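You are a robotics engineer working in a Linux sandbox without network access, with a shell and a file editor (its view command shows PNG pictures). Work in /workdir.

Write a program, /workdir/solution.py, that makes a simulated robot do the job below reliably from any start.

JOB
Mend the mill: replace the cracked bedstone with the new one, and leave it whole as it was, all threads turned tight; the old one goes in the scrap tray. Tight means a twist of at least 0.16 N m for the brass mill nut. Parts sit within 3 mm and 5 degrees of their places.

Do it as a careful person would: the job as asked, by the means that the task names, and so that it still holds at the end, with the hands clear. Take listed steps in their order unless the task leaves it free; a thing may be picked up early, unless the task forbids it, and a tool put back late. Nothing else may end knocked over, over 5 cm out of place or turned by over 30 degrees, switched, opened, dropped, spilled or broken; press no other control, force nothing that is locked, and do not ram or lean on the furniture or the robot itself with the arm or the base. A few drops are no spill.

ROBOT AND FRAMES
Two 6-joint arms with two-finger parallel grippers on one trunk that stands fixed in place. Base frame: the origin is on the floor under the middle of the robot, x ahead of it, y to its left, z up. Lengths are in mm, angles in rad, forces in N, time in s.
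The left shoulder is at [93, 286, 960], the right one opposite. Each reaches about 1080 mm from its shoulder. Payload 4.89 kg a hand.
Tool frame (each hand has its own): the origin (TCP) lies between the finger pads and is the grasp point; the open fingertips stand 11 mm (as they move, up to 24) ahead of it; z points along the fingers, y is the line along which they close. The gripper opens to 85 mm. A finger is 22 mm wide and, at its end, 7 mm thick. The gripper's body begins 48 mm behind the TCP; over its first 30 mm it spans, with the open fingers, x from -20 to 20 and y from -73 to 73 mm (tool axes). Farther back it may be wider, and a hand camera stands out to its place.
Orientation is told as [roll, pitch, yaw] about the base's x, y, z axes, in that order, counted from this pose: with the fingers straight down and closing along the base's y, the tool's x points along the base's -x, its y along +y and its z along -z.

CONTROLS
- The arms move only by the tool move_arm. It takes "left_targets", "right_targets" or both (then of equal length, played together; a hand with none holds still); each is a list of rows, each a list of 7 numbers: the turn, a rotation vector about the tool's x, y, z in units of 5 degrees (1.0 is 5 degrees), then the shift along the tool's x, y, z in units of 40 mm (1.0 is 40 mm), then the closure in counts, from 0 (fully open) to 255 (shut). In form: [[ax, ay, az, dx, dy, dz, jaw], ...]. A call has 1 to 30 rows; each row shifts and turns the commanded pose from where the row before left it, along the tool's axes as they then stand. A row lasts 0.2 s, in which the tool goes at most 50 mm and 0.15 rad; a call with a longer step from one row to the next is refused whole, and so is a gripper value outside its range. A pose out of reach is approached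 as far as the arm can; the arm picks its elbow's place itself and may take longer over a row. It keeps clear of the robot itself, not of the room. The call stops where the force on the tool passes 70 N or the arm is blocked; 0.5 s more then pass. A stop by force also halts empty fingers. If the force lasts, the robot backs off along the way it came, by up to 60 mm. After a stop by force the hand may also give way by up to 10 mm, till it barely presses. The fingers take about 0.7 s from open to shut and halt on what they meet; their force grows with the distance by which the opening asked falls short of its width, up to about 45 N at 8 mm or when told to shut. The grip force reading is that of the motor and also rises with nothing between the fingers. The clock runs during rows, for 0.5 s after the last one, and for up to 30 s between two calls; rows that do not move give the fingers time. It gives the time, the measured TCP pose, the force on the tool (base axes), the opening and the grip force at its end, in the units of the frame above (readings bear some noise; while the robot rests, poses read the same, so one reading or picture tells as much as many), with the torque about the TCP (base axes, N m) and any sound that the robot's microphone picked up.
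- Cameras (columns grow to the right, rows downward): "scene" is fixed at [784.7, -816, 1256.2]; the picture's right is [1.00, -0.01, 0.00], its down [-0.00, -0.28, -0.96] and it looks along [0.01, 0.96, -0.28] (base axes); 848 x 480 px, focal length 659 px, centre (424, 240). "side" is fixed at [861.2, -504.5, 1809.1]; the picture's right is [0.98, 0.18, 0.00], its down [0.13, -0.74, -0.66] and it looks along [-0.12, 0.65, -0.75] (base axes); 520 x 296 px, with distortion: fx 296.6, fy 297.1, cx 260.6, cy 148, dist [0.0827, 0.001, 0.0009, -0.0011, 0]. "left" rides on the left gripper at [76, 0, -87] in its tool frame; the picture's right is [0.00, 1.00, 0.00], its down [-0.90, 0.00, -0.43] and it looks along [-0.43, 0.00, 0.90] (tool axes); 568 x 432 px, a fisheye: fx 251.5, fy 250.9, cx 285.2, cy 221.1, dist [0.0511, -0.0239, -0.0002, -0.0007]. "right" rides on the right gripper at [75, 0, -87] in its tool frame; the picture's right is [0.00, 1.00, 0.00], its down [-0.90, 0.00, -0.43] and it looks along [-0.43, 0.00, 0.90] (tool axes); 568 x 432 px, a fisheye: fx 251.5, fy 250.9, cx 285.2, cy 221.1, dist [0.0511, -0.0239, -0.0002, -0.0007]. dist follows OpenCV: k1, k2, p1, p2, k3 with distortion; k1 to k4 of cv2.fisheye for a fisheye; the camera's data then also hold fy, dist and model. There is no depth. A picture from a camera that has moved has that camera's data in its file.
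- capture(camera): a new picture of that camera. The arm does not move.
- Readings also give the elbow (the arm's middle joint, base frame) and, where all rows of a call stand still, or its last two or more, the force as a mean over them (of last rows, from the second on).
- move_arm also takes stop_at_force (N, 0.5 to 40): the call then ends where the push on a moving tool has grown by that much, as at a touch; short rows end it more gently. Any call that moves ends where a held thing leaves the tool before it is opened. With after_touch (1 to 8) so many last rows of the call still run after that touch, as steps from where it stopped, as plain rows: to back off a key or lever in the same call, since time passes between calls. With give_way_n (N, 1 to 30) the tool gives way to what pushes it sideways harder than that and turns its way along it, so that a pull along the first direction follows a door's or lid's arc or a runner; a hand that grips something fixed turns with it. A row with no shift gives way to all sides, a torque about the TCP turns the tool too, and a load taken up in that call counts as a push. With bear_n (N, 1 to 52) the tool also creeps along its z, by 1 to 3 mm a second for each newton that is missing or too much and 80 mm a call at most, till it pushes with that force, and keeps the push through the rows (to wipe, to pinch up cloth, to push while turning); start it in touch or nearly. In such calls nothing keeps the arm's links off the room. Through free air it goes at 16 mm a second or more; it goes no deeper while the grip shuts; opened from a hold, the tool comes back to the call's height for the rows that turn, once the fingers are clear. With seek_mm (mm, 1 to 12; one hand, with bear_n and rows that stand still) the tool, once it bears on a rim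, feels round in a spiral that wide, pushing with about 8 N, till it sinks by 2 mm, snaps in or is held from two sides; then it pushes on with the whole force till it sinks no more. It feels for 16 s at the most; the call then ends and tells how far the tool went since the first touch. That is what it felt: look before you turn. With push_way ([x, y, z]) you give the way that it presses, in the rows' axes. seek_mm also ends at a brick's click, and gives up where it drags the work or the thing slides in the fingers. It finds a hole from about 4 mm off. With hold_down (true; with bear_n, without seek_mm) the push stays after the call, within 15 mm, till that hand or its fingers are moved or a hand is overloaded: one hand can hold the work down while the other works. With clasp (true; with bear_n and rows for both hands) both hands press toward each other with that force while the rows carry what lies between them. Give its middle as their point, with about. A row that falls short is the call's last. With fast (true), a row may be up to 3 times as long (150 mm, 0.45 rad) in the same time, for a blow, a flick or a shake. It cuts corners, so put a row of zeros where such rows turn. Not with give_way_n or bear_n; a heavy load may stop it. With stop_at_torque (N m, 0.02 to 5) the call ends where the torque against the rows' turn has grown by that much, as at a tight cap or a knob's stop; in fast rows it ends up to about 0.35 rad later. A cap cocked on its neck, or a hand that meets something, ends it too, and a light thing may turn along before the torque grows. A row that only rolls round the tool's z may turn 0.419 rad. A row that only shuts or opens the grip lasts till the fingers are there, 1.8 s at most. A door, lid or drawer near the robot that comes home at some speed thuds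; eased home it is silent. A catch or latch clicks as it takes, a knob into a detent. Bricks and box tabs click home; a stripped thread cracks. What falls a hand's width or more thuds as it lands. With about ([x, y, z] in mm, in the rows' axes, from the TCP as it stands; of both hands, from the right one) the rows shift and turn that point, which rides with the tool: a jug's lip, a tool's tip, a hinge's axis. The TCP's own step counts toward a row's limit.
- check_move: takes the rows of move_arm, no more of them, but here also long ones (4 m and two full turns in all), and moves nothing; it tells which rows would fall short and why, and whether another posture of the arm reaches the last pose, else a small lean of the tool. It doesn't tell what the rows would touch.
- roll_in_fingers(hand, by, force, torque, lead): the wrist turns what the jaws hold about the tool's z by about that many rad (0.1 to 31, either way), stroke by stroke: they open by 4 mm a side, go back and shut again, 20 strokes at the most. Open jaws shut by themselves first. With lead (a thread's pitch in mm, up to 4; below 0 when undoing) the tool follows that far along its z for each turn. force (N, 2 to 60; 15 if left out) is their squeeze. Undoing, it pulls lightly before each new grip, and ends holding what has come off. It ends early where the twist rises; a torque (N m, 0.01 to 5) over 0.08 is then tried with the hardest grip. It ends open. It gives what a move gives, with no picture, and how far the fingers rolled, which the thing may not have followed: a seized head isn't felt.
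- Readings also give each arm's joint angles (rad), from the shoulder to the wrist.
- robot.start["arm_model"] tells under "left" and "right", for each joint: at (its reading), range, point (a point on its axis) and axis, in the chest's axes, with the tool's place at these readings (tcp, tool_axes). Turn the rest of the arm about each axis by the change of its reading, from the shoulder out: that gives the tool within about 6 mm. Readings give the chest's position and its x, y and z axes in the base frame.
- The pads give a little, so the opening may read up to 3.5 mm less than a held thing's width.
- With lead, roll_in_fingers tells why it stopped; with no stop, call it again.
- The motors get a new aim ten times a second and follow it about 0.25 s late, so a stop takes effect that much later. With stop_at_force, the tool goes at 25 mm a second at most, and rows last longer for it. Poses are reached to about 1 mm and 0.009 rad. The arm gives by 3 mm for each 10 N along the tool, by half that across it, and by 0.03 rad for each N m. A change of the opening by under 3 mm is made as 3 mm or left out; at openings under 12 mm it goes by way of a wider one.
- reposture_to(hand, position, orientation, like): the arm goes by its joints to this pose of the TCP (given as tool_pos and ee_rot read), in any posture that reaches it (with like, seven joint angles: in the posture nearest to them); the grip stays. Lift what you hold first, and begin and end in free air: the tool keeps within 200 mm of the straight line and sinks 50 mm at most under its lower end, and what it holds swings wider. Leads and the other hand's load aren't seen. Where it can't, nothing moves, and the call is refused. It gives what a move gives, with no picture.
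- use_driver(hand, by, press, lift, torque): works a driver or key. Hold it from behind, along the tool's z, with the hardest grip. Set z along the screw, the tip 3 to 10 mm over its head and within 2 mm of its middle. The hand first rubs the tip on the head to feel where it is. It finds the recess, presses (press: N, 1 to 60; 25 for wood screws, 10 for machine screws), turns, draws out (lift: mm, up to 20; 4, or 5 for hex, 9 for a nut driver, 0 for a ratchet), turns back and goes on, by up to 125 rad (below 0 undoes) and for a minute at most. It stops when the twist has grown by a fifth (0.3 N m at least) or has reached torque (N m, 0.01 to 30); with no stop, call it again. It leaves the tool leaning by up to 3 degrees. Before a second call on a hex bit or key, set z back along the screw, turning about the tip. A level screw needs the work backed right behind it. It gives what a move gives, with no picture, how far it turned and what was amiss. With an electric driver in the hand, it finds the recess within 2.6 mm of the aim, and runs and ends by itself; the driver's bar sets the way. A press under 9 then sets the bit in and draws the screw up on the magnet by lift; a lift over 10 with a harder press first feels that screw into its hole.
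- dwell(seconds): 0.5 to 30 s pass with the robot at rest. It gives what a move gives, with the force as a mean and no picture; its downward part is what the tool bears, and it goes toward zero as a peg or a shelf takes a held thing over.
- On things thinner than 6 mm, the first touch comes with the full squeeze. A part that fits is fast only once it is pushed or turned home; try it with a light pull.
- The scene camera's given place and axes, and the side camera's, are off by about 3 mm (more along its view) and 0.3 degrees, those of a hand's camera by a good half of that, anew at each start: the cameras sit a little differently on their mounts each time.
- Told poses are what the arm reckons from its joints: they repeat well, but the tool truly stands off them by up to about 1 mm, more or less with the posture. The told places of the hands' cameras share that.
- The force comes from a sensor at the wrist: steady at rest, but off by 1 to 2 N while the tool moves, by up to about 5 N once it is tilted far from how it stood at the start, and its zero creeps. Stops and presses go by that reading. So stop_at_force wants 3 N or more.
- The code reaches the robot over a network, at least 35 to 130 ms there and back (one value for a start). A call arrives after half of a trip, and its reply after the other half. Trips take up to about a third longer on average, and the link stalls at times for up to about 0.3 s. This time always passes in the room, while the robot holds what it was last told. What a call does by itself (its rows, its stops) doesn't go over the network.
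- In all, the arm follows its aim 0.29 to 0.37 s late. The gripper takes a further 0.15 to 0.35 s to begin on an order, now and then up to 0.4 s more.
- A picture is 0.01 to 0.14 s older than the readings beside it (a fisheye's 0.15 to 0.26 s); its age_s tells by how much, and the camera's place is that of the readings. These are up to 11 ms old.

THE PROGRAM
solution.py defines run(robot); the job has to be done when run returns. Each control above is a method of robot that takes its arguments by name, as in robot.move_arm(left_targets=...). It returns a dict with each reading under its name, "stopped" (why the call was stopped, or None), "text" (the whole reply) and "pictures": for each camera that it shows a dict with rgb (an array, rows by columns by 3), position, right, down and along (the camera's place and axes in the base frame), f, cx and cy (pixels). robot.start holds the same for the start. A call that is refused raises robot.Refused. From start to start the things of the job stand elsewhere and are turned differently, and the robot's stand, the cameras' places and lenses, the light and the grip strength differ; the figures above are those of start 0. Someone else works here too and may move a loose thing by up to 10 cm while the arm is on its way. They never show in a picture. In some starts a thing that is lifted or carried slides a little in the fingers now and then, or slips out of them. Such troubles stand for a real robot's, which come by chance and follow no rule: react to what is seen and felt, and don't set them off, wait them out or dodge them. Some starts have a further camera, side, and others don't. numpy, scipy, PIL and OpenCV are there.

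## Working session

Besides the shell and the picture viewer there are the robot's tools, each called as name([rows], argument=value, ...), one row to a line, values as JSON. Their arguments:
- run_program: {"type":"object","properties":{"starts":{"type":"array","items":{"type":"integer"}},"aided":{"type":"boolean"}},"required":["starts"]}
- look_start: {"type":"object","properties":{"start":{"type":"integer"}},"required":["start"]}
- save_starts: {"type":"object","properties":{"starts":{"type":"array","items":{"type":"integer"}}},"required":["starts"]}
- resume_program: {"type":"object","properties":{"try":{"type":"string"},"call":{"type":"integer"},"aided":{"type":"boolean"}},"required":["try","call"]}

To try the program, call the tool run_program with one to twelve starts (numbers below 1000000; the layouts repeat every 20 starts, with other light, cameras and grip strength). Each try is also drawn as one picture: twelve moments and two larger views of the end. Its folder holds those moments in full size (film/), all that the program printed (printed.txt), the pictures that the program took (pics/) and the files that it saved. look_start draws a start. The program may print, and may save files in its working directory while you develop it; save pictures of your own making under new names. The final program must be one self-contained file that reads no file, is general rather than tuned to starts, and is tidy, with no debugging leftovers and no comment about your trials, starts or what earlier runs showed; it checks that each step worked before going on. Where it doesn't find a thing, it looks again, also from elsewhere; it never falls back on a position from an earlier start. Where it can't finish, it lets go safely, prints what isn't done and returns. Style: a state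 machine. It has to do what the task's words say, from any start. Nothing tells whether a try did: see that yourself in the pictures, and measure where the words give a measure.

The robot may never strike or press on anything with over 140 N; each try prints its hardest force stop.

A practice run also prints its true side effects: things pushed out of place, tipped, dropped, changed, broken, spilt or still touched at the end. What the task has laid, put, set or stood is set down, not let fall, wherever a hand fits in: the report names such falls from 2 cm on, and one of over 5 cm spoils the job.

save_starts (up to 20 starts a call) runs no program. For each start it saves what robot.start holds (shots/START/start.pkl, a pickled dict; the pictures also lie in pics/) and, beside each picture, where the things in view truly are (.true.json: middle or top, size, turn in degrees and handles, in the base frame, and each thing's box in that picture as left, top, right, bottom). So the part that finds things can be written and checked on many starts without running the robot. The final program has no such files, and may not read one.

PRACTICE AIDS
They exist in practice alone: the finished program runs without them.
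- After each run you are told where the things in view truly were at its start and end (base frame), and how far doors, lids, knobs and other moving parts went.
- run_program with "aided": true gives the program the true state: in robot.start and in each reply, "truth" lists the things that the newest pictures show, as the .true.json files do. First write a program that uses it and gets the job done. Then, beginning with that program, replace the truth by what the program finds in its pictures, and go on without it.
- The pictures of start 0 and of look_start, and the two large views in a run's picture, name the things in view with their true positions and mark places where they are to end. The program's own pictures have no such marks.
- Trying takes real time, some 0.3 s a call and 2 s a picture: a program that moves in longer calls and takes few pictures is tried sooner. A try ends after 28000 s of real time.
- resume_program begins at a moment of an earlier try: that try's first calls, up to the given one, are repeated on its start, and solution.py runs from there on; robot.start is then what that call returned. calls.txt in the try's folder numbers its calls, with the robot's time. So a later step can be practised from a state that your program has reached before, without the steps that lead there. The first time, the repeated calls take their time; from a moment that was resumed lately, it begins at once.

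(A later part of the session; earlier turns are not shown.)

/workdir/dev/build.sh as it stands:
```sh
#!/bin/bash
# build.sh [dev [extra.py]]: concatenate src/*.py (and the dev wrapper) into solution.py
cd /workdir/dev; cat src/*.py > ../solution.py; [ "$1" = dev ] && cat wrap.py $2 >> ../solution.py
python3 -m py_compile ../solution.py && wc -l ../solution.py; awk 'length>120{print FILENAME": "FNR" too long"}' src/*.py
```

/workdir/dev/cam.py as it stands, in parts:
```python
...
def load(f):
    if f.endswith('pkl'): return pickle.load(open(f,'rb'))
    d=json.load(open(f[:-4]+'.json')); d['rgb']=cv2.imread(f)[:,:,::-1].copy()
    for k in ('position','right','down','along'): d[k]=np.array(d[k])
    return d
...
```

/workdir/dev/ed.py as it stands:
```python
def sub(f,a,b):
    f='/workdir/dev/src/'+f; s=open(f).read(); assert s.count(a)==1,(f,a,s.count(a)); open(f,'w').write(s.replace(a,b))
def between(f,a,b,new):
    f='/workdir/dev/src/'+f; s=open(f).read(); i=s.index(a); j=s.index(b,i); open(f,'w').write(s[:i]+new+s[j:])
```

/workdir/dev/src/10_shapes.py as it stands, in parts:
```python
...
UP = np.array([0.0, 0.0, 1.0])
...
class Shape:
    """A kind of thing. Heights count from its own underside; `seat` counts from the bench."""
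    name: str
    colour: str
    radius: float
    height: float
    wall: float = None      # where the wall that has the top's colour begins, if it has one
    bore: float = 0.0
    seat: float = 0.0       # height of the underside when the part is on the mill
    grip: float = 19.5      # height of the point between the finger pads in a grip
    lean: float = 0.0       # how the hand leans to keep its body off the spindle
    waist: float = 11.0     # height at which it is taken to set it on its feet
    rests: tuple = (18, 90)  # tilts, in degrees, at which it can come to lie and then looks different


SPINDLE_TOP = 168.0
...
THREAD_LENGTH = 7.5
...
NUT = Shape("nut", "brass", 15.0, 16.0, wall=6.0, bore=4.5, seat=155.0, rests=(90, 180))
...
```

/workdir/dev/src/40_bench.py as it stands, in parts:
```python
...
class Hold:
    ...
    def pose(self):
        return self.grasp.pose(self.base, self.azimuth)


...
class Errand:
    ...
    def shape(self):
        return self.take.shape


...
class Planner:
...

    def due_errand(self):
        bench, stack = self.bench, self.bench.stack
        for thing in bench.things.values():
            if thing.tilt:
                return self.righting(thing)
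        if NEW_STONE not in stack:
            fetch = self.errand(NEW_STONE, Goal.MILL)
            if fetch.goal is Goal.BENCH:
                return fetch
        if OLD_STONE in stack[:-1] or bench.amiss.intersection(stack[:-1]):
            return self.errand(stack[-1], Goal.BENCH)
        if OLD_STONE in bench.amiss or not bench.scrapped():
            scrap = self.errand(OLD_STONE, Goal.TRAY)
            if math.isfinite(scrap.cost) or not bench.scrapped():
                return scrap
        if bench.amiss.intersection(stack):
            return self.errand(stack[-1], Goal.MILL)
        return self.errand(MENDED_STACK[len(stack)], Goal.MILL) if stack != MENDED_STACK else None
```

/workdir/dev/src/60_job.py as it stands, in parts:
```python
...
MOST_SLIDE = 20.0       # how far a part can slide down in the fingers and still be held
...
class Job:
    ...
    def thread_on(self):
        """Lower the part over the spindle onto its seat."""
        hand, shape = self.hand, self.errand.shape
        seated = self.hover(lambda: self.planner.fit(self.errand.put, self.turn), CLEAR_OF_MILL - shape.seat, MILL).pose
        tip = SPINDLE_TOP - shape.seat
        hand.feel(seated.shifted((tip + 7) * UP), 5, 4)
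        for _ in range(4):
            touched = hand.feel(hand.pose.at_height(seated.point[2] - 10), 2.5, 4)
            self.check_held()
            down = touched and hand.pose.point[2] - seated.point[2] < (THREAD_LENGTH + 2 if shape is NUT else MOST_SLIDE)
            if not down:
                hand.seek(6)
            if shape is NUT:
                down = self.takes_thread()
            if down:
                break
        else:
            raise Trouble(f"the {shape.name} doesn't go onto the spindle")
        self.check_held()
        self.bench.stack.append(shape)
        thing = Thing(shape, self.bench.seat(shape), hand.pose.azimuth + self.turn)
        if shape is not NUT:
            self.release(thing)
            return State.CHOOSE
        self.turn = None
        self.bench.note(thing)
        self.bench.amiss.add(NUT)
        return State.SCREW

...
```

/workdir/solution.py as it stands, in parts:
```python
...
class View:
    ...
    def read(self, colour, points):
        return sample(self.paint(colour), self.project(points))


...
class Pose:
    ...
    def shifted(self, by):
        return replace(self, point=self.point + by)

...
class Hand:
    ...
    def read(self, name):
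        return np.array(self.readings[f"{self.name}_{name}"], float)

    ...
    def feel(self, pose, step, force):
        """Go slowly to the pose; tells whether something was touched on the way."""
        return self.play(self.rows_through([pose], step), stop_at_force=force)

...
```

```bash
cd /workdir/dev; cp -r src src_old3; python3 - <<'E'
from ed import sub
sub('60_job.py','''            down = touched and hand.pose.point[2] - seated.point[2] < (THREAD_LENGTH + 2 if shape is NUT else MOST_SLIDE)
''','''            down = touched and hand.pose.point[2] - seated.point[2] < leeway
''')
sub('60_job.py','''        tip = SPINDLE_TOP - shape.seat
        hand.feel(seated.shifted((tip + 7) * UP), 5, 4)
''','''        leeway = THREAD_LENGTH + 2 if shape is NUT else MOST_SLIDE
        hand.feel(seated.shifted((SPINDLE_TOP - shape.seat + 7) * UP), 5, 4)
''')
sub('40_bench.py','''    def due_errand(self):
        bench''','''    def due_errand(self):
        """The most pressing errand: right what fell, clear the spindle, scrap the old stone, build up again."""
        bench''')
sub('10_shapes.py','''    wall: float = None      # where the wall that has the top's colour begins, if it has one
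    bore: float = 0.0
    seat: float = 0.0       # height of the underside when the part is on the mill
    grip: float = 19.5      # height of the point between the finger pads in a grip
    lean: float = 0.0       # how the hand leans to keep its body off the spindle
    waist: float = 11.0     # height at which it is taken to set it on its feet
    rests: tuple = (18, 90)  # tilts, in degrees, at which it can come to lie and then looks different
''','''    wall: float = None          # where the wall that has the top's colour begins, if it has one
    bore: float = 0.0
    seat: float = 0.0           # height of the underside when the part is on the mill
    grip: float = 19.5          # height of the point between the finger pads in a grip
    lean: float = 0.0           # how the hand leans to keep its body off the spindle
    waist: float = 11.0         # height at which it is taken to set it on its feet
    rests: tuple = (18, 90)     # tilts, in degrees, at which it can come to lie and then looks different
''')
E
./build.sh; cd ..; python3 - <<'E'
import ast,re
src=open('solution.py').read()
t=ast.parse(src)
names=set()
for n in ast.walk(t):
    if isinstance(n,(ast.FunctionDef,ast.ClassDef)): names.add(n.name)
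for n in t.body:
    if isinstance(n,ast.Assign):
        for x in n.targets:
            if isinstance(x,ast.Name): names.add(x.id)
    if isinstance(n,(ast.Import,ast.ImportFrom)):
        for a in n.names: names.add(a.asname or a.name)
for nm in sorted(names):
    c=len(re.findall(r'\b'+nm+r'\b',src))
    if c<2: print(nm,c)
E
python3 -m pyflakes solution.py 2>&1 | head; grep -n "open(\|truth\|pickle\|import os" solution.py; tail -5 solution.py
```

```text
1571 ../solution.py
approach 1
choose 1
inspect 1
lay_down 1
lift 1
recover 1
screw 1
search 1
survey 1
thread_on 1
unscrew 1
python3.13: No module named pyflakes
        return State.DONE


def run(robot):
    Job(robot).run()
```

run_program(starts=[120,121,122,123,124,125,126,127,128,129,130,131], aided=false)

```text
start 120: the program ran to its end; ended at 677 s after 313 calls; force stops 0; side effects: none; picture: runs/013_start120/film.png
truly, at the start (base frame, mm): green mill middle [750.0, 206.0, 884.0], turned -8.0 degrees; bedstone middle [881.0, 14.0, 811.0], turned -64.0 degrees; red runner stone middle [750.0, 206.0, 873.0], turned -8.0 degrees; copper hopper middle [750.0, 206.0, 901.0], turned -8.0 degrees; steel collar middle [750.0, 206.0, 925.0], turned -8.0 degrees; green crank middle [781.0, 202.0, 953.0], turned -8.0 degrees; brass mill nut middle [750.0, 206.0, 963.0], turned -8.0 degrees; cracked bedstone middle [750.0, 206.0, 851.0], turned -8.0 degrees; scrap top [1015.0, -53.0, 804.0], turned 45.0 degrees; beech paint case middle [438.0, 523.0, 817.0], turned -45.0 degrees
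truly, at the end (base frame, mm): green mill middle [750.0, 206.0, 884.0], turned -8.0 degrees; bedstone middle [750.0, 206.0, 851.0], turned -88.0 degrees; red runner stone middle [751.0, 207.0, 873.0], turned -11.0 degrees; copper hopper middle [749.0, 206.0, 901.0], turned -8.0 degrees; steel collar middle [751.0, 206.0, 925.0], turned -2.0 degrees; green crank middle [781.0, 202.0, 953.0], turned -9.0 degrees; brass mill nut middle [750.0, 206.0, 963.0], turned -54.0 degrees; cracked bedstone middle [1015.0, -58.0, 815.0], turned -40.0 degrees; scrap top [1015.0, -53.0, 804.0], turned 45.0 degrees; beech paint case middle [438.0, 523.0, 817.0], turned -45.0 degrees
truly, parts that move: card drawer slides from 0 (shut) to 340 (open) mm: 0 at the start, 0 to 0 on the way, 0 at the end; gilding drawer slides from 0 (shut) to 340 (open) mm: 0 at the start, 0 to 0 on the way, 0 at the end; water mister trigger turns from 0 (shut) to 20 (open) degrees: -0 at the start, -0 to -0 on the way, -0 at the end; cloth drawer slides from 0 (shut) to 340 (open) mm: 0 at the start, 0 to 0 on the way, 0 at the end
The mill is mended and the cracked bedstone lies in the scrap tray.

start 121: the program ran to its end; ended at 913 s after 441 calls; force stops 0; side effects: none; picture: runs/013_start121/film.png
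truly, at the start (base frame, mm): green mill middle [744.0, 233.0, 884.0], turned -25.0 degrees; bedstone middle [873.0, 173.0, 811.0], turned 57.0 degrees; red runner stone middle [744.0, 233.0, 873.0], turned -25.0 degrees; copper hopper middle [744.0, 233.0, 901.0], turned -25.0 degrees; steel collar middle [744.0, 233.0, 925.0], turned -25.0 degrees; green crank middle [773.0, 220.0, 953.0], turned -25.0 degrees; brass mill nut middle [744.0, 233.0, 963.0], turned -25.0 degrees; cracked bedstone middle [744.0, 233.0, 851.0], turned -25.0 degrees; scrap top [909.0, 53.0, 804.0], turned 45.0 degrees; agate burnisher middle [762.0, 395.0, 806.0], turned 135.0 degrees; finished olive panel middle [693.0, 601.0, 809.0], turned -47.0 degrees; beech paint case middle [332.0, 629.0, 817.0], turned -45.0 degrees; varnish brush middle [792.0, 406.0, 806.0], turned 135.0 degrees
truly, at the end (base frame, mm): green mill middle [744.0, 233.0, 884.0], turned -25.0 degrees; bedstone middle [744.0, 233.0, 851.0], turned 10.0 degrees; red runner stone middle [745.0, 233.0, 873.0], turned -20.0 degrees; copper hopper middle [744.0, 233.0, 901.0], turned -18.0 degrees; steel collar middle [591.0, 350.0, 812.0], turned 96.0 degrees; green crank middle [543.0, 508.0, 822.0], turned 44.0 degrees; brass mill nut middle [810.0, 116.0, 808.0], turned -164.0 degrees; cracked bedstone middle [905.0, 45.0, 815.0], turned -6.0 degrees; scrap top [909.0, 53.0, 804.0], turned 45.0 degrees
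truly, parts that move: water mister trigger turns from 0 (shut) to 20 (open) degrees: -0 at the start, -0 to -0 on the way, -0 at the end; cloth drawer slides from 0 (shut) to 340 (open) mm: 0 at the start, 0 to 0 on the way, 0 at the end; card drawer slides from 0 (shut) to 340 (open) mm: 0 at the start, 0 to 0 on the way, 0 at the end; gilding drawer slides from 0 (shut) to 340 (open) mm: 0 at the start, 0 to 0 on the way, 0 at the end; light box power button slides from 0 (shut) to 2 (open) mm: -0 at the start, -0 to -0 on the way, -0 at the end; brush drawer slides from 0 (shut) to 340 (open) mm: 0 at the start, 0 to 0 on the way, 0 at the end
lay_down: the left hand was stopped: stopped in row 6 (left hand): the held thing left the tool; the commanded pose is now the measured one
lift: the collar slipped from the fingers
The collar is nowhere to be seen.
Not done: the collar isn't on the mill; the crank isn't on the mill; the nut isn't on the mill.

start 122: the program ran to its end; ended at 834 s after 388 calls; force stops 0; side effects: none; picture: runs/013_start122/film.png
truly, at the start (base frame, mm): green mill middle [687.0, 221.0, 884.0], turned -42.0 degrees; bedstone middle [773.0, 107.0, 811.0], turned -10.0 degrees; red runner stone middle [687.0, 221.0, 873.0], turned -42.0 degrees; copper hopper middle [687.0, 221.0, 901.0], turned -42.0 degrees; steel collar middle [687.0, 221.0, 925.0], turned -42.0 degrees; green crank middle [710.0, 200.0, 953.0], turned -42.0 degrees; brass mill nut middle [687.0, 221.0, 963.0], turned -42.0 degrees; cracked bedstone middle [687.0, 221.0, 851.0], turned -42.0 degrees; scrap top [944.0, 18.0, 804.0], turned 45.0 degrees; finished olive panel middle [728.0, 566.0, 809.0], turned -47.0 degrees; gilded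 panel middle [629.0, 665.0, 809.0], turned -44.0 degrees
truly, at the end (base frame, mm): green mill middle [687.0, 221.0, 884.0], turned -42.0 degrees; bedstone middle [688.0, 221.0, 851.0], turned -64.0 degrees; red runner stone middle [687.0, 221.0, 873.0], turned -37.0 degrees; copper hopper middle [687.0, 220.0, 901.0], turned -1.0 degrees; steel collar middle [687.0, 221.0, 925.0], turned 12.0 degrees; green crank middle [711.0, 200.0, 953.0], turned -42.0 degrees; brass mill nut middle [687.0, 221.0, 963.0], turned -109.0 degrees; cracked bedstone middle [947.0, 15.0, 815.0], turned -92.0 degrees; scrap top [944.0, 18.0, 804.0], turned 45.0 degrees; beech paint case middle [368.0, 594.0, 817.0], turned -45.0 degrees
truly, parts that move: card drawer slides from 0 (shut) to 340 (open) mm: 0 at the start, 0 to 0 on the way, 0 at the end; water mister trigger turns from 0 (shut) to 20 (open) degrees: -0 at the start, -0 to -0 on the way, -0 at the end; gilding drawer slides from 0 (shut) to 340 (open) mm: 0 at the start, 0 to 0 on the way, 0 at the end; light box power button slides from 0 (shut) to 2 (open) mm: -0 at the start, -0 to -0 on the way, -0 at the end; cloth drawer slides from 0 (shut) to 340 (open) mm: 0 at the start, 0 to 0 on the way, 0 at the end
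lay_down: the left hand was stopped: stopped in row 7 (left hand): the held thing left the tool; the commanded pose is now the measured one
The mill is mended and the cracked bedstone lies in the scrap tray.

start 123: the program ran to its end; ended at 691 s after 324 calls; force stops 0; side effects: none; picture: runs/013_start123/film.png
truly, at the start (base frame, mm): green mill middle [559.0, -308.0, 884.0], turned -79.0 degrees; bedstone middle [558.0, -518.0, 811.0], turned 60.0 degrees; red runner stone middle [559.0, -308.0, 873.0], turned -79.0 degrees; copper hopper middle [559.0, -308.0, 901.0], turned -79.0 degrees; steel collar middle [559.0, -308.0, 925.0], turned -79.0 degrees; green crank middle [564.0, -339.0, 953.0], turned -79.0 degrees; brass mill nut middle [559.0, -308.0, 963.0], turned -79.0 degrees; cracked bedstone middle [559.0, -308.0, 851.0], turned -79.0 degrees; scrap top [580.0, -655.0, 804.0], turned 0.0 degrees; scrap tray middle [580.0, -655.0, 811.0], turned 0.0 degrees; water mister trigger middle [775.0, -704.0, 980.0], turned to -0.0 degrees (shut 0.0, open 20.0); water mister middle [775.0, -735.0, 912.0], turned -90.0 degrees; stirring stick middle [715.0, -760.0, 802.0], turned -90.0 degrees
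truly, at the end (base frame, mm): green mill middle [559.0, -308.0, 884.0], turned -80.0 degrees; bedstone middle [559.0, -308.0, 851.0], turned 83.0 degrees; red runner stone middle [559.0, -308.0, 873.0], turned -74.0 degrees; copper hopper middle [558.0, -308.0, 901.0], turned -78.0 degrees; steel collar middle [559.0, -308.0, 925.0], turned -79.0 degrees; green crank middle [564.0, -339.0, 953.0], turned -81.0 degrees; brass mill nut middle [559.0, -308.0, 963.0], turned -133.0 degrees; cracked bedstone middle [581.0, -661.0, 815.0], turned -132.0 degrees; scrap top [580.0, -655.0, 804.0], turned 0.0 degrees
truly, parts that move: water mister trigger turns from 0 (shut) to 20 (open) degrees: -0 at the start, -0 to -0 on the way, -0 at the end; card drawer slides from 0 (shut) to 340 (open) mm: 0 at the start, 0 to 0 on the way, 0 at the end; gilding drawer slides from 0 (shut) to 340 (open) mm: 0 at the start, 0 to 0 on the way, 0 at the end; cloth drawer slides from 0 (shut) to 340 (open) mm: 0 at the start, 0 to 0 on the way, 0 at the end
The mill is mended and the cracked bedstone lies in the scrap tray.

start 124: the program ran to its end; ended at 712 s after 316 calls; force stops 0; side effects: none; picture: runs/013_start124/film.png
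truly, at the start (base frame, mm): green mill middle [732.0, 234.0, 884.0], turned -120.0 degrees; bedstone middle [927.0, 211.0, 811.0], turned 15.0 degrees; red runner stone middle [732.0, 234.0, 873.0], turned -120.0 degrees; copper hopper middle [732.0, 234.0, 901.0], turned -120.0 degrees; steel collar middle [732.0, 234.0, 925.0], turned -120.0 degrees; green crank middle [716.0, 207.0, 953.0], turned -120.0 degrees; brass mill nut middle [732.0, 234.0, 963.0], turned -120.0 degrees; cracked bedstone middle [732.0, 234.0, 851.0], turned -120.0 degrees; scrap top [952.0, 24.0, 804.0], turned 139.0 degrees; beech paint case middle [438.0, 594.0, 817.0], turned -45.0 degrees
truly, at the end (base frame, mm): green mill middle [732.0, 234.0, 884.0], turned -120.0 degrees; bedstone middle [733.0, 234.0, 851.0], turned 55.0 degrees; red runner stone middle [733.0, 234.0, 873.0], turned -115.0 degrees; copper hopper middle [733.0, 233.0, 901.0], turned -120.0 degrees; steel collar middle [732.0, 234.0, 925.0], turned -120.0 degrees; green crank middle [717.0, 207.0, 953.0], turned -121.0 degrees; brass mill nut middle [732.0, 234.0, 963.0], turned -163.0 degrees; cracked bedstone middle [959.0, 25.0, 815.0], turned -97.0 degrees; scrap top [952.0, 24.0, 804.0], turned 139.0 degrees; beech paint case middle [438.0, 594.0, 817.0], turned -45.0 degrees
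truly, parts that move: card drawer slides from 0 (shut) to 340 (open) mm: 0 at the start, 0 to 0 on the way, 0 at the end; gilding drawer slides from 0 (shut) to 340 (open) mm: 0 at the start, 0 to 0 on the way, 0 at the end; water mister trigger turns from 0 (shut) to 20 (open) degrees: -0 at the start, -0 to -0 on the way, -0 at the end; cloth drawer slides from 0 (shut) to 340 (open) mm: 0 at the start, 0 to 0 on the way, 0 at the end
The mill is mended and the cracked bedstone lies in the scrap tray.

start 125: the program ran to its end; ended at 870 s after 405 calls; force stops 0; side effects: none; picture: runs/013_start125/film.png
truly, at the start (base frame, mm): green mill middle [745.0, 305.0, 884.0], turned -23.0 degrees; bedstone middle [858.0, 180.0, 811.0], turned -47.0 degrees; red runner stone middle [745.0, 305.0, 873.0], turned -23.0 degrees; copper hopper middle [745.0, 305.0, 901.0], turned -23.0 degrees; steel collar middle [745.0, 305.0, 925.0], turned -23.0 degrees; green crank middle [774.0, 292.0, 953.0], turned -23.0 degrees; brass mill nut middle [745.0, 305.0, 963.0], turned -23.0 degrees; cracked bedstone middle [745.0, 305.0, 851.0], turned -23.0 degrees; scrap top [950.0, 62.0, 804.0], turned -5.0 degrees; beech paint case middle [403.0, 629.0, 817.0], turned -45.0 degrees
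truly, at the end (base frame, mm): green mill middle [745.0, 305.0, 884.0], turned -23.0 degrees; bedstone middle [745.0, 305.0, 851.0], turned -49.0 degrees; red runner stone middle [745.0, 304.0, 873.0], turned -24.0 degrees; copper hopper middle [746.0, 305.0, 901.0], turned -15.0 degrees; steel collar middle [745.0, 304.0, 925.0], turned -17.0 degrees; green crank middle [774.0, 292.0, 953.0], turned -25.0 degrees; brass mill nut middle [745.0, 305.0, 963.0], turned -71.0 degrees; cracked bedstone middle [957.0, 61.0, 815.0], turned -26.0 degrees; scrap top [950.0, 62.0, 804.0], turned -5.0 degrees; beech paint case middle [403.0, 629.0, 817.0], turned -45.0 degrees
truly, parts that move: card drawer slides from 0 (shut) to 340 (open) mm: 0 at the start, 0 to 0 on the way, 0 at the end; water mister trigger turns from 0 (shut) to 20 (open) degrees: -0 at the start, -0 to -0 on the way, -0 at the end; gilding drawer slides from 0 (shut) to 340 (open) mm: 0 at the start, 0 to 0 on the way, 0 at the end; light box power button slides from 0 (shut) to 2 (open) mm: -0 at the start, -0 to -0 on the way, -0 at the end; cloth drawer slides from 0 (shut) to 340 (open) mm: 0 at the start, 0 to 0 on the way, 0 at the end
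lift: the crank slipped from the fingers
grip: the crank isn't between the fingers
lift: the cracked bedstone slipped from the fingers
The mill is mended and the cracked bedstone lies in the scrap tray.

start 126: the program ran to its end; ended at 1147 s after 548 calls; force stops 0; side effects: none; picture: runs/013_start126/film.png
truly, at the start (base frame, mm): green mill middle [779.0, 186.0, 884.0], turned -75.0 degrees; bedstone middle [908.0, 36.0, 811.0], turned 109.0 degrees; red runner stone middle [779.0, 186.0, 873.0], turned -75.0 degrees; copper hopper middle [779.0, 186.0, 901.0], turned -75.0 degrees; steel collar middle [779.0, 186.0, 925.0], turned -75.0 degrees; green crank middle [787.0, 156.0, 953.0], turned -75.0 degrees; brass mill nut middle [779.0, 186.0, 963.0], turned -75.0 degrees; cracked bedstone middle [779.0, 186.0, 851.0], turned -75.0 degrees; scrap top [1015.0, -53.0, 804.0], turned 45.0 degrees; gilded panel middle [700.0, 594.0, 809.0], turned -44.0 degrees; finished olive panel middle [799.0, 495.0, 809.0], turned -47.0 degrees; gessoed panel middle [601.0, 693.0, 809.0], turned -46.0 degrees; beech paint case middle [438.0, 523.0, 817.0], turned -45.0 degrees; gesso lid middle [965.0, 484.0, 858.0], turned -45.0 degrees
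truly, at the end (base frame, mm): green mill middle [779.0, 186.0, 884.0], turned -76.0 degrees; bedstone middle [779.0, 186.0, 851.0], turned 97.0 degrees; red runner stone middle [779.0, 187.0, 873.0], turned -75.0 degrees; copper hopper middle [778.0, 187.0, 901.0], turned -103.0 degrees; steel collar middle [779.0, 187.0, 925.0], turned -77.0 degrees; green crank middle [785.0, 155.0, 953.0], turned -79.0 degrees; brass mill nut middle [779.0, 186.0, 963.0], turned 161.0 degrees; cracked bedstone middle [1017.0, -56.0, 815.0], turned -104.0 degrees; scrap top [1015.0, -53.0, 804.0], turned 45.0 degrees; beech paint case middle [438.0, 523.0, 817.0], turned -45.0 degrees
truly, parts that move: card drawer slides from 0 (shut) to 340 (open) mm: 0 at the start, 0 to 0 on the way, 0 at the end; cloth drawer slides from 0 (shut) to 340 (open) mm: 0 at the start, 0 to 0 on the way, 0 at the end; gilding drawer slides from 0 (shut) to 340 (open) mm: 0 at the start, 0 to 0 on the way, 0 at the end; water mister trigger turns from 0 (shut) to 20 (open) degrees: -0 at the start, -0 to -0 on the way, -0 at the end
lift: the new bedstone slipped from the fingers
grip: the new bedstone isn't between the fingers
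The mill is mended and the cracked bedstone lies in the scrap tray.

start 127: the program ran to its end; ended at 664 s after 310 calls; force stops 0; side effects: none; picture: runs/013_start127/film.png
truly, at the start (base frame, mm): green mill middle [752.0, 278.0, 884.0], turned -6.0 degrees; bedstone middle [913.0, 128.0, 811.0], turned 58.0 degrees; red runner stone middle [752.0, 278.0, 873.0], turned -6.0 degrees; copper hopper middle [752.0, 278.0, 901.0], turned -6.0 degrees; steel collar middle [752.0, 278.0, 925.0], turned -6.0 degrees; green crank middle [784.0, 275.0, 953.0], turned -6.0 degrees; brass mill nut middle [752.0, 278.0, 963.0], turned -6.0 degrees; cracked bedstone middle [752.0, 278.0, 851.0], turned -6.0 degrees; scrap top [1015.0, 18.0, 804.0], turned 45.0 degrees
truly, at the end (base frame, mm): green mill middle [752.0, 278.0, 884.0], turned -6.0 degrees; bedstone middle [752.0, 278.0, 851.0], turned 20.0 degrees; red runner stone middle [752.0, 278.0, 873.0], turned -12.0 degrees; copper hopper middle [752.0, 278.0, 901.0], turned 1.0 degrees; steel collar middle [752.0, 279.0, 925.0], turned -7.0 degrees; green crank middle [784.0, 275.0, 953.0], turned -6.0 degrees; brass mill nut middle [752.0, 278.0, 963.0], turned -54.0 degrees; cracked bedstone middle [1017.0, 11.0, 815.0], turned -15.0 degrees; scrap top [1015.0, 18.0, 804.0], turned 45.0 degrees; beech paint case middle [438.0, 594.0, 817.0], turned -45.0 degrees
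truly, parts that move: card drawer slides from 0 (shut) to 340 (open) mm: 0 at the start, 0 to 0 on the way, 0 at the end; gilding drawer slides from 0 (shut) to 340 (open) mm: 0 at the start, 0 to 0 on the way, 0 at the end; water mister trigger turns from 0 (shut) to 20 (open) degrees: -0 at the start, -0 to -0 on the way, -0 at the end; cloth drawer slides from 0 (shut) to 340 (open) mm: 0 at the start, 0 to 0 on the way, 0 at the end
The mill is mended and the cracked bedstone lies in the scrap tray.

start 128: the program ran to its end; ended at 759 s after 379 calls; force stops 0; side effects: none; picture: runs/013_start128/film.png
truly, at the start (base frame, mm): green mill middle [739.0, 193.0, 884.0], turned -89.0 degrees; bedstone middle [810.0, 33.0, 811.0], turned -123.0 degrees; red runner stone middle [739.0, 193.0, 873.0], turned -89.0 degrees; copper hopper middle [739.0, 193.0, 901.0], turned -89.0 degrees; steel collar middle [739.0, 193.0, 925.0], turned -89.0 degrees; green crank middle [740.0, 162.0, 953.0], turned -89.0 degrees; brass mill nut middle [739.0, 193.0, 963.0], turned -89.0 degrees; cracked bedstone middle [739.0, 193.0, 851.0], turned -89.0 degrees; scrap top [979.0, -18.0, 804.0], turned 45.0 degrees
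truly, at the end (base frame, mm): green mill middle [739.0, 193.0, 884.0], turned -89.0 degrees; bedstone middle [739.0, 193.0, 851.0], turned -105.0 degrees; red runner stone middle [739.0, 192.0, 873.0], turned -88.0 degrees; copper hopper middle [739.0, 193.0, 901.0], turned -82.0 degrees; steel collar middle [739.0, 194.0, 925.0], turned -84.0 degrees; green crank middle [739.0, 162.0, 953.0], turned -90.0 degrees; brass mill nut middle [739.0, 193.0, 963.0], turned -136.0 degrees; cracked bedstone middle [981.0, -18.0, 815.0], turned -133.0 degrees; scrap top [979.0, -18.0, 804.0], turned 45.0 degrees; beech paint case middle [403.0, 559.0, 817.0], turned -45.0 degrees
truly, parts that move: card drawer slides from 0 (shut) to 340 (open) mm: 0 at the start, 0 to 0 on the way, 0 at the end; water mister trigger turns from 0 (shut) to 20 (open) degrees: -0 at the start, -0 to -0 on the way, -0 at the end; gilding drawer slides from 0 (shut) to 340 (open) mm: 0 at the start, 0 to 0 on the way, 0 at the end; cloth drawer slides from 0 (shut) to 340 (open) mm: 0 at the start, 0 to 0 on the way, 0 at the end
The mill is mended and the cracked bedstone lies in the scrap tray.

start 129: the program ran to its end; ended at 765 s after 346 calls; force stops 0; side effects: none; picture: runs/013_start129/film.png
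truly, at the start (base frame, mm): green mill middle [777.0, 333.0, 884.0], turned -102.0 degrees; bedstone middle [888.0, 178.0, 811.0], turned -1.0 degrees; red runner stone middle [777.0, 333.0, 873.0], turned -102.0 degrees; copper hopper middle [777.0, 333.0, 901.0], turned -102.0 degrees; steel collar middle [777.0, 333.0, 925.0], turned -102.0 degrees; green crank middle [770.0, 302.0, 953.0], turned -102.0 degrees; brass mill nut middle [777.0, 333.0, 963.0], turned -102.0 degrees; cracked bedstone middle [777.0, 333.0, 851.0], turned -102.0 degrees; scrap top [1050.0, 53.0, 804.0], turned 45.0 degrees
truly, at the end (base frame, mm): green mill middle [777.0, 333.0, 884.0], turned -102.0 degrees; bedstone middle [777.0, 333.0, 851.0], turned 10.0 degrees; red runner stone middle [777.0, 332.0, 873.0], turned -107.0 degrees; copper hopper middle [777.0, 333.0, 901.0], turned -101.0 degrees; steel collar middle [777.0, 333.0, 925.0], turned -102.0 degrees; green crank middle [770.0, 302.0, 953.0], turned -103.0 degrees; brass mill nut middle [777.0, 333.0, 963.0], turned -163.0 degrees; cracked bedstone middle [1044.0, 51.0, 815.0], turned -119.0 degrees; scrap top [1050.0, 53.0, 804.0], turned 45.0 degrees; beech paint case middle [474.0, 629.0, 817.0], turned -45.0 degrees
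truly, parts that move: card drawer slides from 0 (shut) to 340 (open) mm: 0 at the start, 0 to 0 on the way, 0 at the end; gilding drawer slides from 0 (shut) to 340 (open) mm: 0 at the start, 0 to 0 on the way, 0 at the end; water mister trigger turns from 0 (shut) to 20 (open) degrees: -0 at the start, -0 to -0 on the way, -0 at the end; cloth drawer slides from 0 (shut) to 340 (open) mm: 0 at the start, 0 to 0 on the way, 0 at the end; light box power button slides from 0 (shut) to 2 (open) mm: -0 at the start, -0 to -0 on the way, -0 at the end
grip: the nut isn't between the fingers
The mill is mended and the cracked bedstone lies in the scrap tray.

start 130: the program ran to its end; ended at 704 s after 318 calls; force stops 0; side effects: none; picture: runs/013_start130/film.png
truly, at the start (base frame, mm): green mill middle [735.0, 363.0, 884.0], turned -59.0 degrees; bedstone middle [761.0, 207.0, 811.0], turned 140.0 degrees; red runner stone middle [735.0, 363.0, 873.0], turned -59.0 degrees; copper hopper middle [735.0, 363.0, 901.0], turned -59.0 degrees; steel collar middle [735.0, 363.0, 925.0], turned -59.0 degrees; green crank middle [751.0, 336.0, 953.0], turned -59.0 degrees; brass mill nut middle [735.0, 363.0, 963.0], turned -59.0 degrees; cracked bedstone middle [735.0, 363.0, 851.0], turned -59.0 degrees; scrap top [947.0, 146.0, 804.0], turned 166.0 degrees; beech paint case middle [403.0, 700.0, 817.0], turned -45.0 degrees
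truly, at the end (base frame, mm): green mill middle [735.0, 363.0, 884.0], turned -59.0 degrees; bedstone middle [735.0, 363.0, 851.0], turned 142.0 degrees; red runner stone middle [735.0, 363.0, 873.0], turned -66.0 degrees; copper hopper middle [734.0, 363.0, 901.0], turned -61.0 degrees; steel collar middle [735.0, 364.0, 925.0], turned -60.0 degrees; green crank middle [751.0, 336.0, 953.0], turned -60.0 degrees; brass mill nut middle [735.0, 363.0, 963.0], turned -117.0 degrees; cracked bedstone middle [946.0, 153.0, 815.0], turned -37.0 degrees; scrap top [947.0, 146.0, 804.0], turned 166.0 degrees
truly, parts that move: card drawer slides from 0 (shut) to 340 (open) mm: 0 at the start, 0 to 0 on the way, 0 at the end; gilding drawer slides from 0 (shut) to 340 (open) mm: 0 at the start, 0 to 0 on the way, 0 at the end; cloth drawer slides from 0 (shut) to 340 (open) mm: 0 at the start, 0 to 0 on the way, 0 at the end; water mister trigger turns from 0 (shut) to 20 (open) degrees: -0 at the start, -0 to -0 on the way, -0 at the end
The mill is mended and the cracked bedstone lies in the scrap tray.

start 131: the program ran to its end; ended at 715 s after 320 calls; force stops 0; side effects: none; picture: runs/013_start131/film.png
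truly, at the start (base frame, mm): green mill middle [811.0, 133.0, 884.0], turned -18.0 degrees; bedstone middle [945.0, 0.0, 811.0], turned -57.0 degrees; red runner stone middle [811.0, 133.0, 873.0], turned -18.0 degrees; copper hopper middle [811.0, 133.0, 901.0], turned -18.0 degrees; steel collar middle [811.0, 133.0, 925.0], turned -18.0 degrees; green crank middle [842.0, 124.0, 953.0], turned -18.0 degrees; brass mill nut middle [811.0, 133.0, 963.0], turned -18.0 degrees; cracked bedstone middle [811.0, 133.0, 851.0], turned -18.0 degrees; scrap top [1050.0, -88.0, 804.0], turned 45.0 degrees; beech paint case middle [474.0, 488.0, 817.0], turned -45.0 degrees
truly, at the end (base frame, mm): green mill middle [811.0, 133.0, 884.0], turned -18.0 degrees; bedstone middle [811.0, 134.0, 851.0], turned -57.0 degrees; red runner stone middle [811.0, 133.0, 873.0], turned -17.0 degrees; copper hopper middle [811.0, 134.0, 901.0], turned 10.0 degrees; steel collar middle [811.0, 134.0, 925.0], turned -16.0 degrees; green crank middle [841.0, 124.0, 953.0], turned -19.0 degrees; brass mill nut middle [811.0, 133.0, 963.0], turned -88.0 degrees; cracked bedstone middle [1044.0, -97.0, 815.0], turned -40.0 degrees; scrap top [1050.0, -88.0, 804.0], turned 45.0 degrees; beech paint case middle [474.0, 488.0, 817.0], turned -45.0 degrees
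truly, parts that move: card drawer slides from 0 (shut) to 340 (open) mm: 0 at the start, 0 to 0 on the way, 0 at the end; gilding drawer slides from 0 (shut) to 340 (open) mm: 0 at the start, 0 to 0 on the way, 0 at the end; water mister trigger turns from 0 (shut) to 20 (open) degrees: -0 at the start, -0 to -0 on the way, -0 at the end; cloth drawer slides from 0 (shut) to 340 (open) mm: 0 at the start, 0 to 0 on the way, 0 at the end
The mill is mended and the cracked bedstone lies in the scrap tray.
```

```bash
cd /workdir/runs; ls -d 013_*; ls 013_start121 013_start121/film; ls 013_start121/pics | wc -l; cat 013_start121/printed.txt | tail; grep -n -i "left the tool\|stopped" 013_start121/calls.txt | head; tail -5 013_start121/calls.txt | cut -c1-250
```

```text
013_start120
013_start121
013_start122
013_start123
013_start124
013_start125
013_start126
013_start127
013_start128
013_start129
013_start130
013_start131
013_start121:
calls.txt
film
film.png
pics
printed.txt
solution.py

013_start121/film:
00_0s.png
01_36s.png
02_74s.png
03_104s.png
04_149s.png
05_211s.png
06_297s.png
07_424s.png
08_584s.png
09_686s.png
10_805s.png
11_913s.png
172
lay_down: the left hand was stopped: stopped in row 6 (left hand): the held thing left the tool; the commanded pose is now the measured one
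lift: the collar slipped from the fingers
The collar is nowhere to be seen.
Not done: the collar isn't on the mill; the crank isn't on the mill; the nut isn't on the mill.
437 906.5 s move_arm
438 906.5 s capture
439 907.6 s move_arm
440 911.4 s move_arm
441 912.5 s move_arm
```

View /workdir/runs/013_start121/film.png

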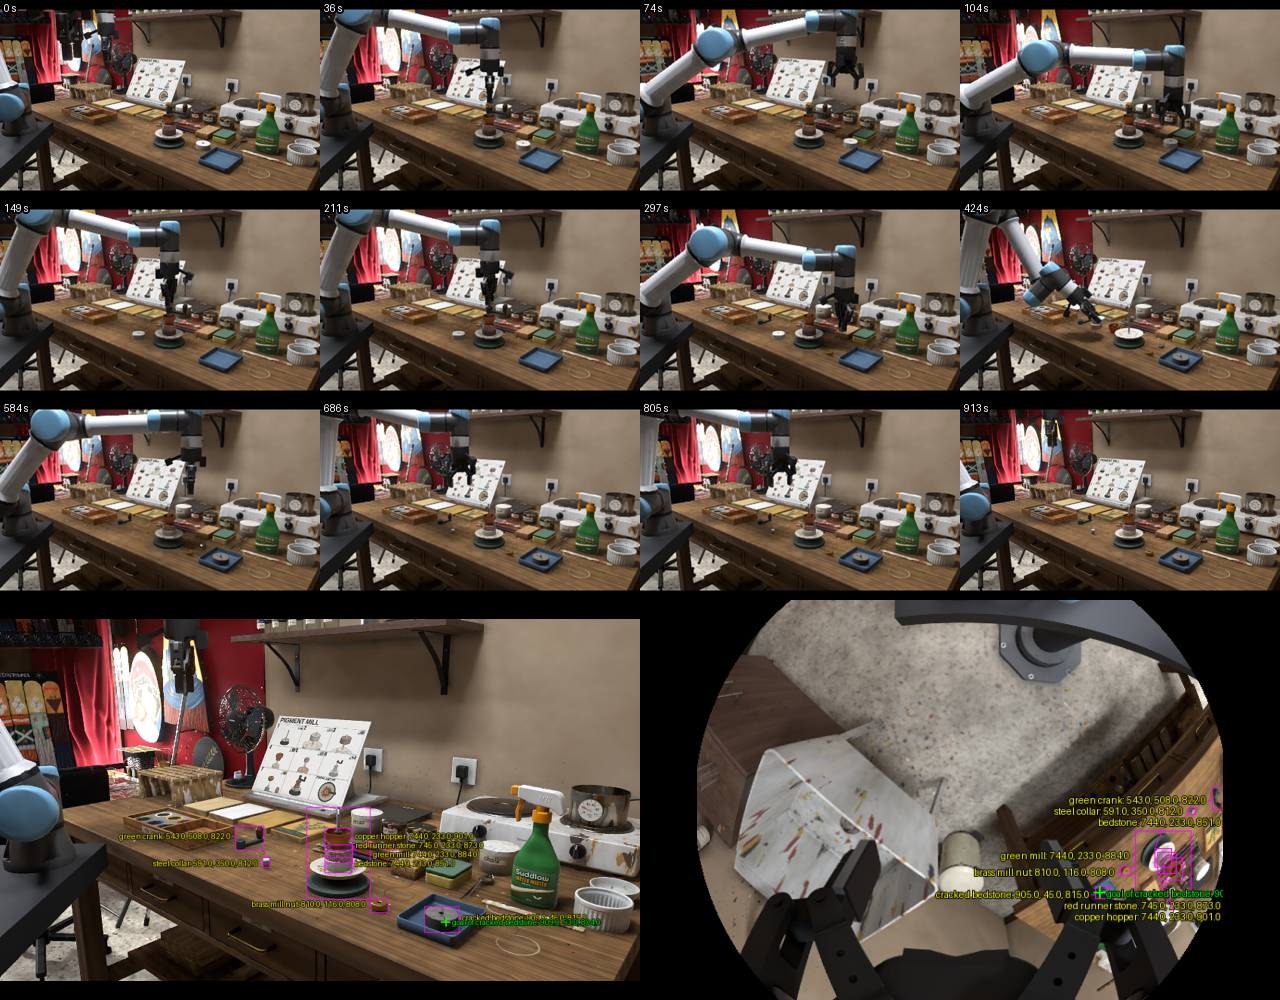

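```bash
cd /workdir/runs/013_start121; ls pics | grep png | tr '\n' ' '; echo; grep -n capture calls.txt | tail -50 | cut -d: -f2 | tr '\n' ';'; echo; cat pics/$(ls pics | grep json | tail -1); cat /workdir/dev/mont.py; ls /workdir/dev
```

```text
000_left.png 000_right.png 000_scene.png 000_side.png 006_left.png 010_left.png 013_left.png 017_left.png 021_left.png 033_left.png 046_left.png 050_left.png 054_left.png 059_left.png 063_left.png 067_left.png 071_left.png 089_left.png 156_left.png 172_left.png 187_left.png 203_left.png 218_left.png 229_left.png 239_left.png 248_left.png 258_left.png 266_left.png 276_left.png 285_left.png 295_left.png 305_left.png 309_left.png 312_left.png 315_left.png 318_left.png 321_left.png 325_left.png 328_left.png 331_left.png 334_left.png 337_left.png 341_left.png 344_left.png 347_left.png 350_left.png 353_left.png 356_left.png 375_left.png 378_left.png 381_left.png 384_left.png 387_left.png 390_left.png 394_left.png 397_left.png 400_left.png 403_left.png 406_left.png 409_left.png 412_left.png 416_left.png 419_left.png 422_left.png 425_left.png 428_left.png 431_left.png 434_left.png 438_left.png 441_left.png 444_left.png 447_left.png 450_left.png 454_left.png 457_left.png 461_left.png 464_left.png 467_left.png 470_left.png 473_left.png 476_left.png 479_left.png 482_left.png 486_left.png 489_left.png 492_left.png 
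276 580.2 s capture;279 585.4 s capture;282 590.5 s capture;285 597.8 s capture;288 605.4 s capture;291 610.6 s capture;294 615.7 s capture;297 623.2 s capture;300 628.4 s capture;303 635.6 s capture;306 640.8 s capture;309 646.0 s capture;326 687.1 s capture;329 692.2 s capture;332 697.4 s capture;335 705.0 s capture;338 710.2 s capture;341 717.4 s capture;344 722.5 s capture;347 727.7 s capture;350 734.4 s capture;353 739.6 s capture;356 746.8 s capture;359 752.0 s capture;362 757.2 s capture;365 764.5 s capture;368 769.7 s capture;371 776.5 s capture;374 781.7 s capture;377 786.9 s capture;380 794.4 s capture;383 799.5 s capture;386 806.0 s capture;389 811.3 s capture;392 816.5 s capture;395 823.5 s capture;398 828.6 s capture;402 838.1 s capture;405 843.3 s capture;408 848.5 s capture;411 853.5 s capture;414 858.7 s capture;417 866.6 s capture;420 871.7 s capture;423 876.9 s capture;426 883.3 s capture;429 888.5 s capture;432 896.2 s capture;435 901.4 s capture;438 906.5 s capture;
{"position": [645.7, 469.8, 1127.4], "right": [0.915, -0.4032, -0.0034], "down": [-0.3635, -0.8284, 0.4262], "along": [-0.1747, -0.3887, -0.9047], "f": 251.5, "cx": 285.2, "cy": 221.1, "fy": 250.9, "dist": [0.0511, -0.0239, -0.0002, -0.0007], "model": "fisheye", "age_s": 0.211}import sys, cv2, numpy as np, pickle
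# usage: mont.py out cols scale [crop x0,y0,x1,y1] files...
out, cols, sc = sys.argv[1], int(sys.argv[2]), float(sys.argv[3])
a = sys.argv[4:]; crop=None
ims=[]
for f in a:
    if f.count(',')==3: crop=[int(x) for x in f.split(',')]; continue
    im = cv2.imread(f) if f.endswith('png') else pickle.load(open(f,'rb'))['rgb'][:,:,::-1]
    if crop: im=im[crop[1]:crop[3],crop[0]:crop[2]]
    im=cv2.resize(np.ascontiguousarray(im),None,fx=sc,fy=sc,interpolation=cv2.INTER_CUBIC if sc>1 else cv2.INTER_AREA)
    cv2.putText(im,f.split('/')[-1][:-4],(3,12),0,0.45,(0,255,255),1)
    ims.append(im)
H=max(i.shape[0] for i in ims); W=max(i.shape[1] for i in ims)
ims=[cv2.copyMakeBorder(i,0,H-i.shape[0],0,W-i.shape[1],0) for i in ims]
while len(ims)%cols: ims.append(np.zeros_like(ims[0]))
cv2.imwrite(out,np.vstack([np.hstack(ims[i:i+cols]) for i in range(0,len(ims),cols)]))
acc.py
build.sh
cam.py
crops.py
drops.pkl
e1.py
e2.py
e3.py
ed.py
fin.py
lg.py
mont.py
sab1.py
sab2.py
seq.py
short.sh
slips.py
sm.py
src
src_old1
src_old2
src_old3
stats.py
t1.py
t10.py
t11.py
t12.py
t2.py
t3.py
t4.py
t5.py
t6.py
t7.py
t8.py
t9.py
vt.py
wrap.py
xlib.py
```

```bash
cd /workdir/runs/013_start121/pics; python3 - <<'E'
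import json,glob,numpy as np
for f in sorted(glob.glob('*_left.json')):
    n=int(f[:3])
    if n<295: continue
    d=json.load(open(f)); print(n, d['position'], d['along'])
E
cd /workdir/dev; cat t12.py | head -40
```

```text
295 [795.8, 162.2, 984.0] [0.4254, 0.0748, -0.9019]
305 [888.9, 56.1, 1127.0] [-0.1672, 0.3962, -0.9028]
309 [734.5, 192.4, 1127.3] [0.4266, -0.0516, -0.903]
312 [935.1, 282.3, 1126.5] [-0.2609, -0.3391, -0.9038]
315 [815.8, 165.7, 1186.6] [0.2622, 0.3394, -0.9034]
318 [804.0, 200.1, 1186.4] [0.1628, -0.3969, -0.9033]
321 [886.7, 43.6, 1126.8] [-0.1625, 0.3999, -0.9021]
325 [741.6, 179.9, 1126.4] [0.4271, -0.0573, -0.9024]
328 [935.8, 267.9, 1127.0] [-0.2669, -0.3301, -0.9055]
331 [853.3, 232.9, 982.9] [0.1299, -0.4131, -0.9013]
334 [882.9, 44.2, 1126.5] [-0.156, 0.4026, -0.902]
337 [742.0, 181.0, 1127.0] [0.4237, -0.0641, -0.9035]
341 [932.8, 268.9, 1126.6] [-0.2685, -0.335, -0.9032]
344 [810.3, 155.0, 1186.5] [0.2718, 0.336, -0.9018]
347 [799.5, 189.2, 1187.1] [0.1596, -0.4005, -0.9023]
350 [887.1, 43.7, 1126.0] [-0.1607, 0.3996, -0.9025]
353 [741.8, 181.4, 1126.9] [0.4268, -0.0653, -0.902]
356 [932.0, 268.2, 1126.7] [-0.265, -0.3369, -0.9035]
375 [673.3, 234.5, 1126.5] [-0.2562, 0.3486, -0.9016]
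378 [459.5, 327.6, 1126.5] [0.4234, 0.0517, -0.9044]
381 [647.6, 466.2, 1126.9] [-0.1728, -0.3881, -0.9053]
384 [587.6, 329.1, 1186.5] [0.171, 0.3951, -0.9025]
387 [584.4, 356.2, 1186.4] [0.2532, -0.3522, -0.901]
390 [670.6, 240.7, 1125.8] [-0.262, 0.3424, -0.9023]
394 [454.1, 331.8, 1126.4] [0.429, 0.055, -0.9017]
397 [642.2, 471.9, 1126.6] [-0.1684, -0.3993, -0.9012]
400 [807.3, 330.2, 1187.0] [0.1815, 0.3885, -0.9033]
403 [804.2, 355.8, 1186.1] [0.2437, -0.3583, -0.9013]
406 [671.9, 242.4, 1125.6] [-0.2596, 0.3458, -0.9017]
409 [456.1, 332.6, 1126.2] [0.4269, 0.0531, -0.9027]
412 [643.3, 473.6, 1126.5] [-0.1651, -0.396, -0.9033]
416 [700.1, 519.1, 1186.4] [0.0671, 0.4249, -0.9028]
419 [691.8, 544.0, 1186.2] [0.3358, -0.2705, -0.9023]
422 [666.9, 233.2, 1126.3] [-0.2531, 0.3476, -0.9028]
425 [452.9, 326.8, 1126.6] [0.4278, 0.0518, -0.9024]
428 [642.2, 465.0, 1126.8] [-0.1747, -0.3909, -0.9037]
431 [484.7, 518.2, 1186.0] [-0.0282, 0.433, -0.9009]
434 [469.6, 540.9, 1186.3] [0.3849, -0.1944, -0.9023]
438 [674.5, 236.7, 1125.9] [-0.2552, 0.3438, -0.9037]
441 [459.9, 328.7, 1126.6] [0.4242, 0.0517, -0.9041]
444 [648.6, 468.3, 1126.1] [-0.1718, -0.3968, -0.9017]
447 [367.7, 328.6, 1186.3] [0.14, 0.4046, -0.9037]
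450 [363.5, 354.7, 1186.6] [0.2817, -0.3252, -0.9027]
454 [432.2, 604.8, 1126.3] [-0.4279, -0.0338, -0.9032]
457 [236.9, 473.3, 1126.9] [0.1901, 0.3861, -0.9027]
461 [223.1, 708.3, 1126.5] [0.239, -0.3651, -0.8997]
464 [472.5, 142.8, 1187.2] [0.3095, 0.3001, -0.9023]
467 [479.2, 167.8, 1186.1] [0.102, -0.4226, -0.9005]
470 [673.3, 239.4, 1126.3] [-0.2578, 0.3484, -0.9012]
473 [458.1, 331.5, 1126.8] [0.4301, 0.0564, -0.901]
476 [644.9, 471.7, 1126.0] [-0.1681, -0.3986, -0.9016]
479 [692.7, 141.7, 1186.9] [0.2885, 0.3208, -0.9022]
482 [698.1, 166.4, 1186.5] [0.1351, -0.4063, -0.9037]
486 [672.9, 239.5, 1126.4] [-0.262, 0.3424, -0.9024]
489 [456.5, 331.7, 1126.6] [0.4295, 0.0461, -0.9018]
492 [645.7, 469.8, 1127.4] [-0.1747, -0.3887, -0.9047]
# closest that the wrist and forearm balls' centres came to the spindle in logged poses
from t10 import *
rows=[]
for r in sorted(glob.glob('/workdir/runs/0*')):
    if int(r.split('/')[-1][:3])<6: continue
    L=pickle.load(open(r+'/log.pkl','rb')); st=pickle.load(open(r+'/start.pkl','rb')); se=None; best={}
    class R: start=st
    H={n:Hand(R,n) for n in('left','right')}
    for e in L:
        if e['kind']!='call': se=e; continue
        if 'mill' not in se['things'] or e['name']!='move_arm': continue
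        h=H[se['hand']]; h.readings=e['reply']; p=h.pose; m=se['things']['mill'][0]
        c,rad=h.arm.balls(p,60); d=np.hypot(apart(c,m),np.maximum(c[:,2]-m[2]-168,0))
        blocked='blocked' in (e['reply'].get('stopped') or '')
        for k,sl in (('wrist',slice(15,20)),('fore',slice(20,None))):
            if d[sl].min()<best.get(k,(1e9,))[0] or blocked and k=='fore': best[k]=(d[sl].min(),se['name'],blocked)
    rows+=[(round(v[0]),k,r[-11:],v[1],v[2]) for k,v in best.items()]
for k in('wrist','fore'): print(k,[(x[0],x[2][-3:],x[3][:3])+(('BLOCKED',) if x[4] else ()) for x in sorted(rows) if x[1]==k][:12])
```

```bash
cd /workdir/runs/013_start121/pics; python3 /workdir/dev/mont.py /tmp/m1.png 3 0.85 305_left.png 309_left.png 312_left.png 347_left.png 350_left.png 353_left.png 356_left.png 375_left.png 378_left.png
```

```text
(no output)
```

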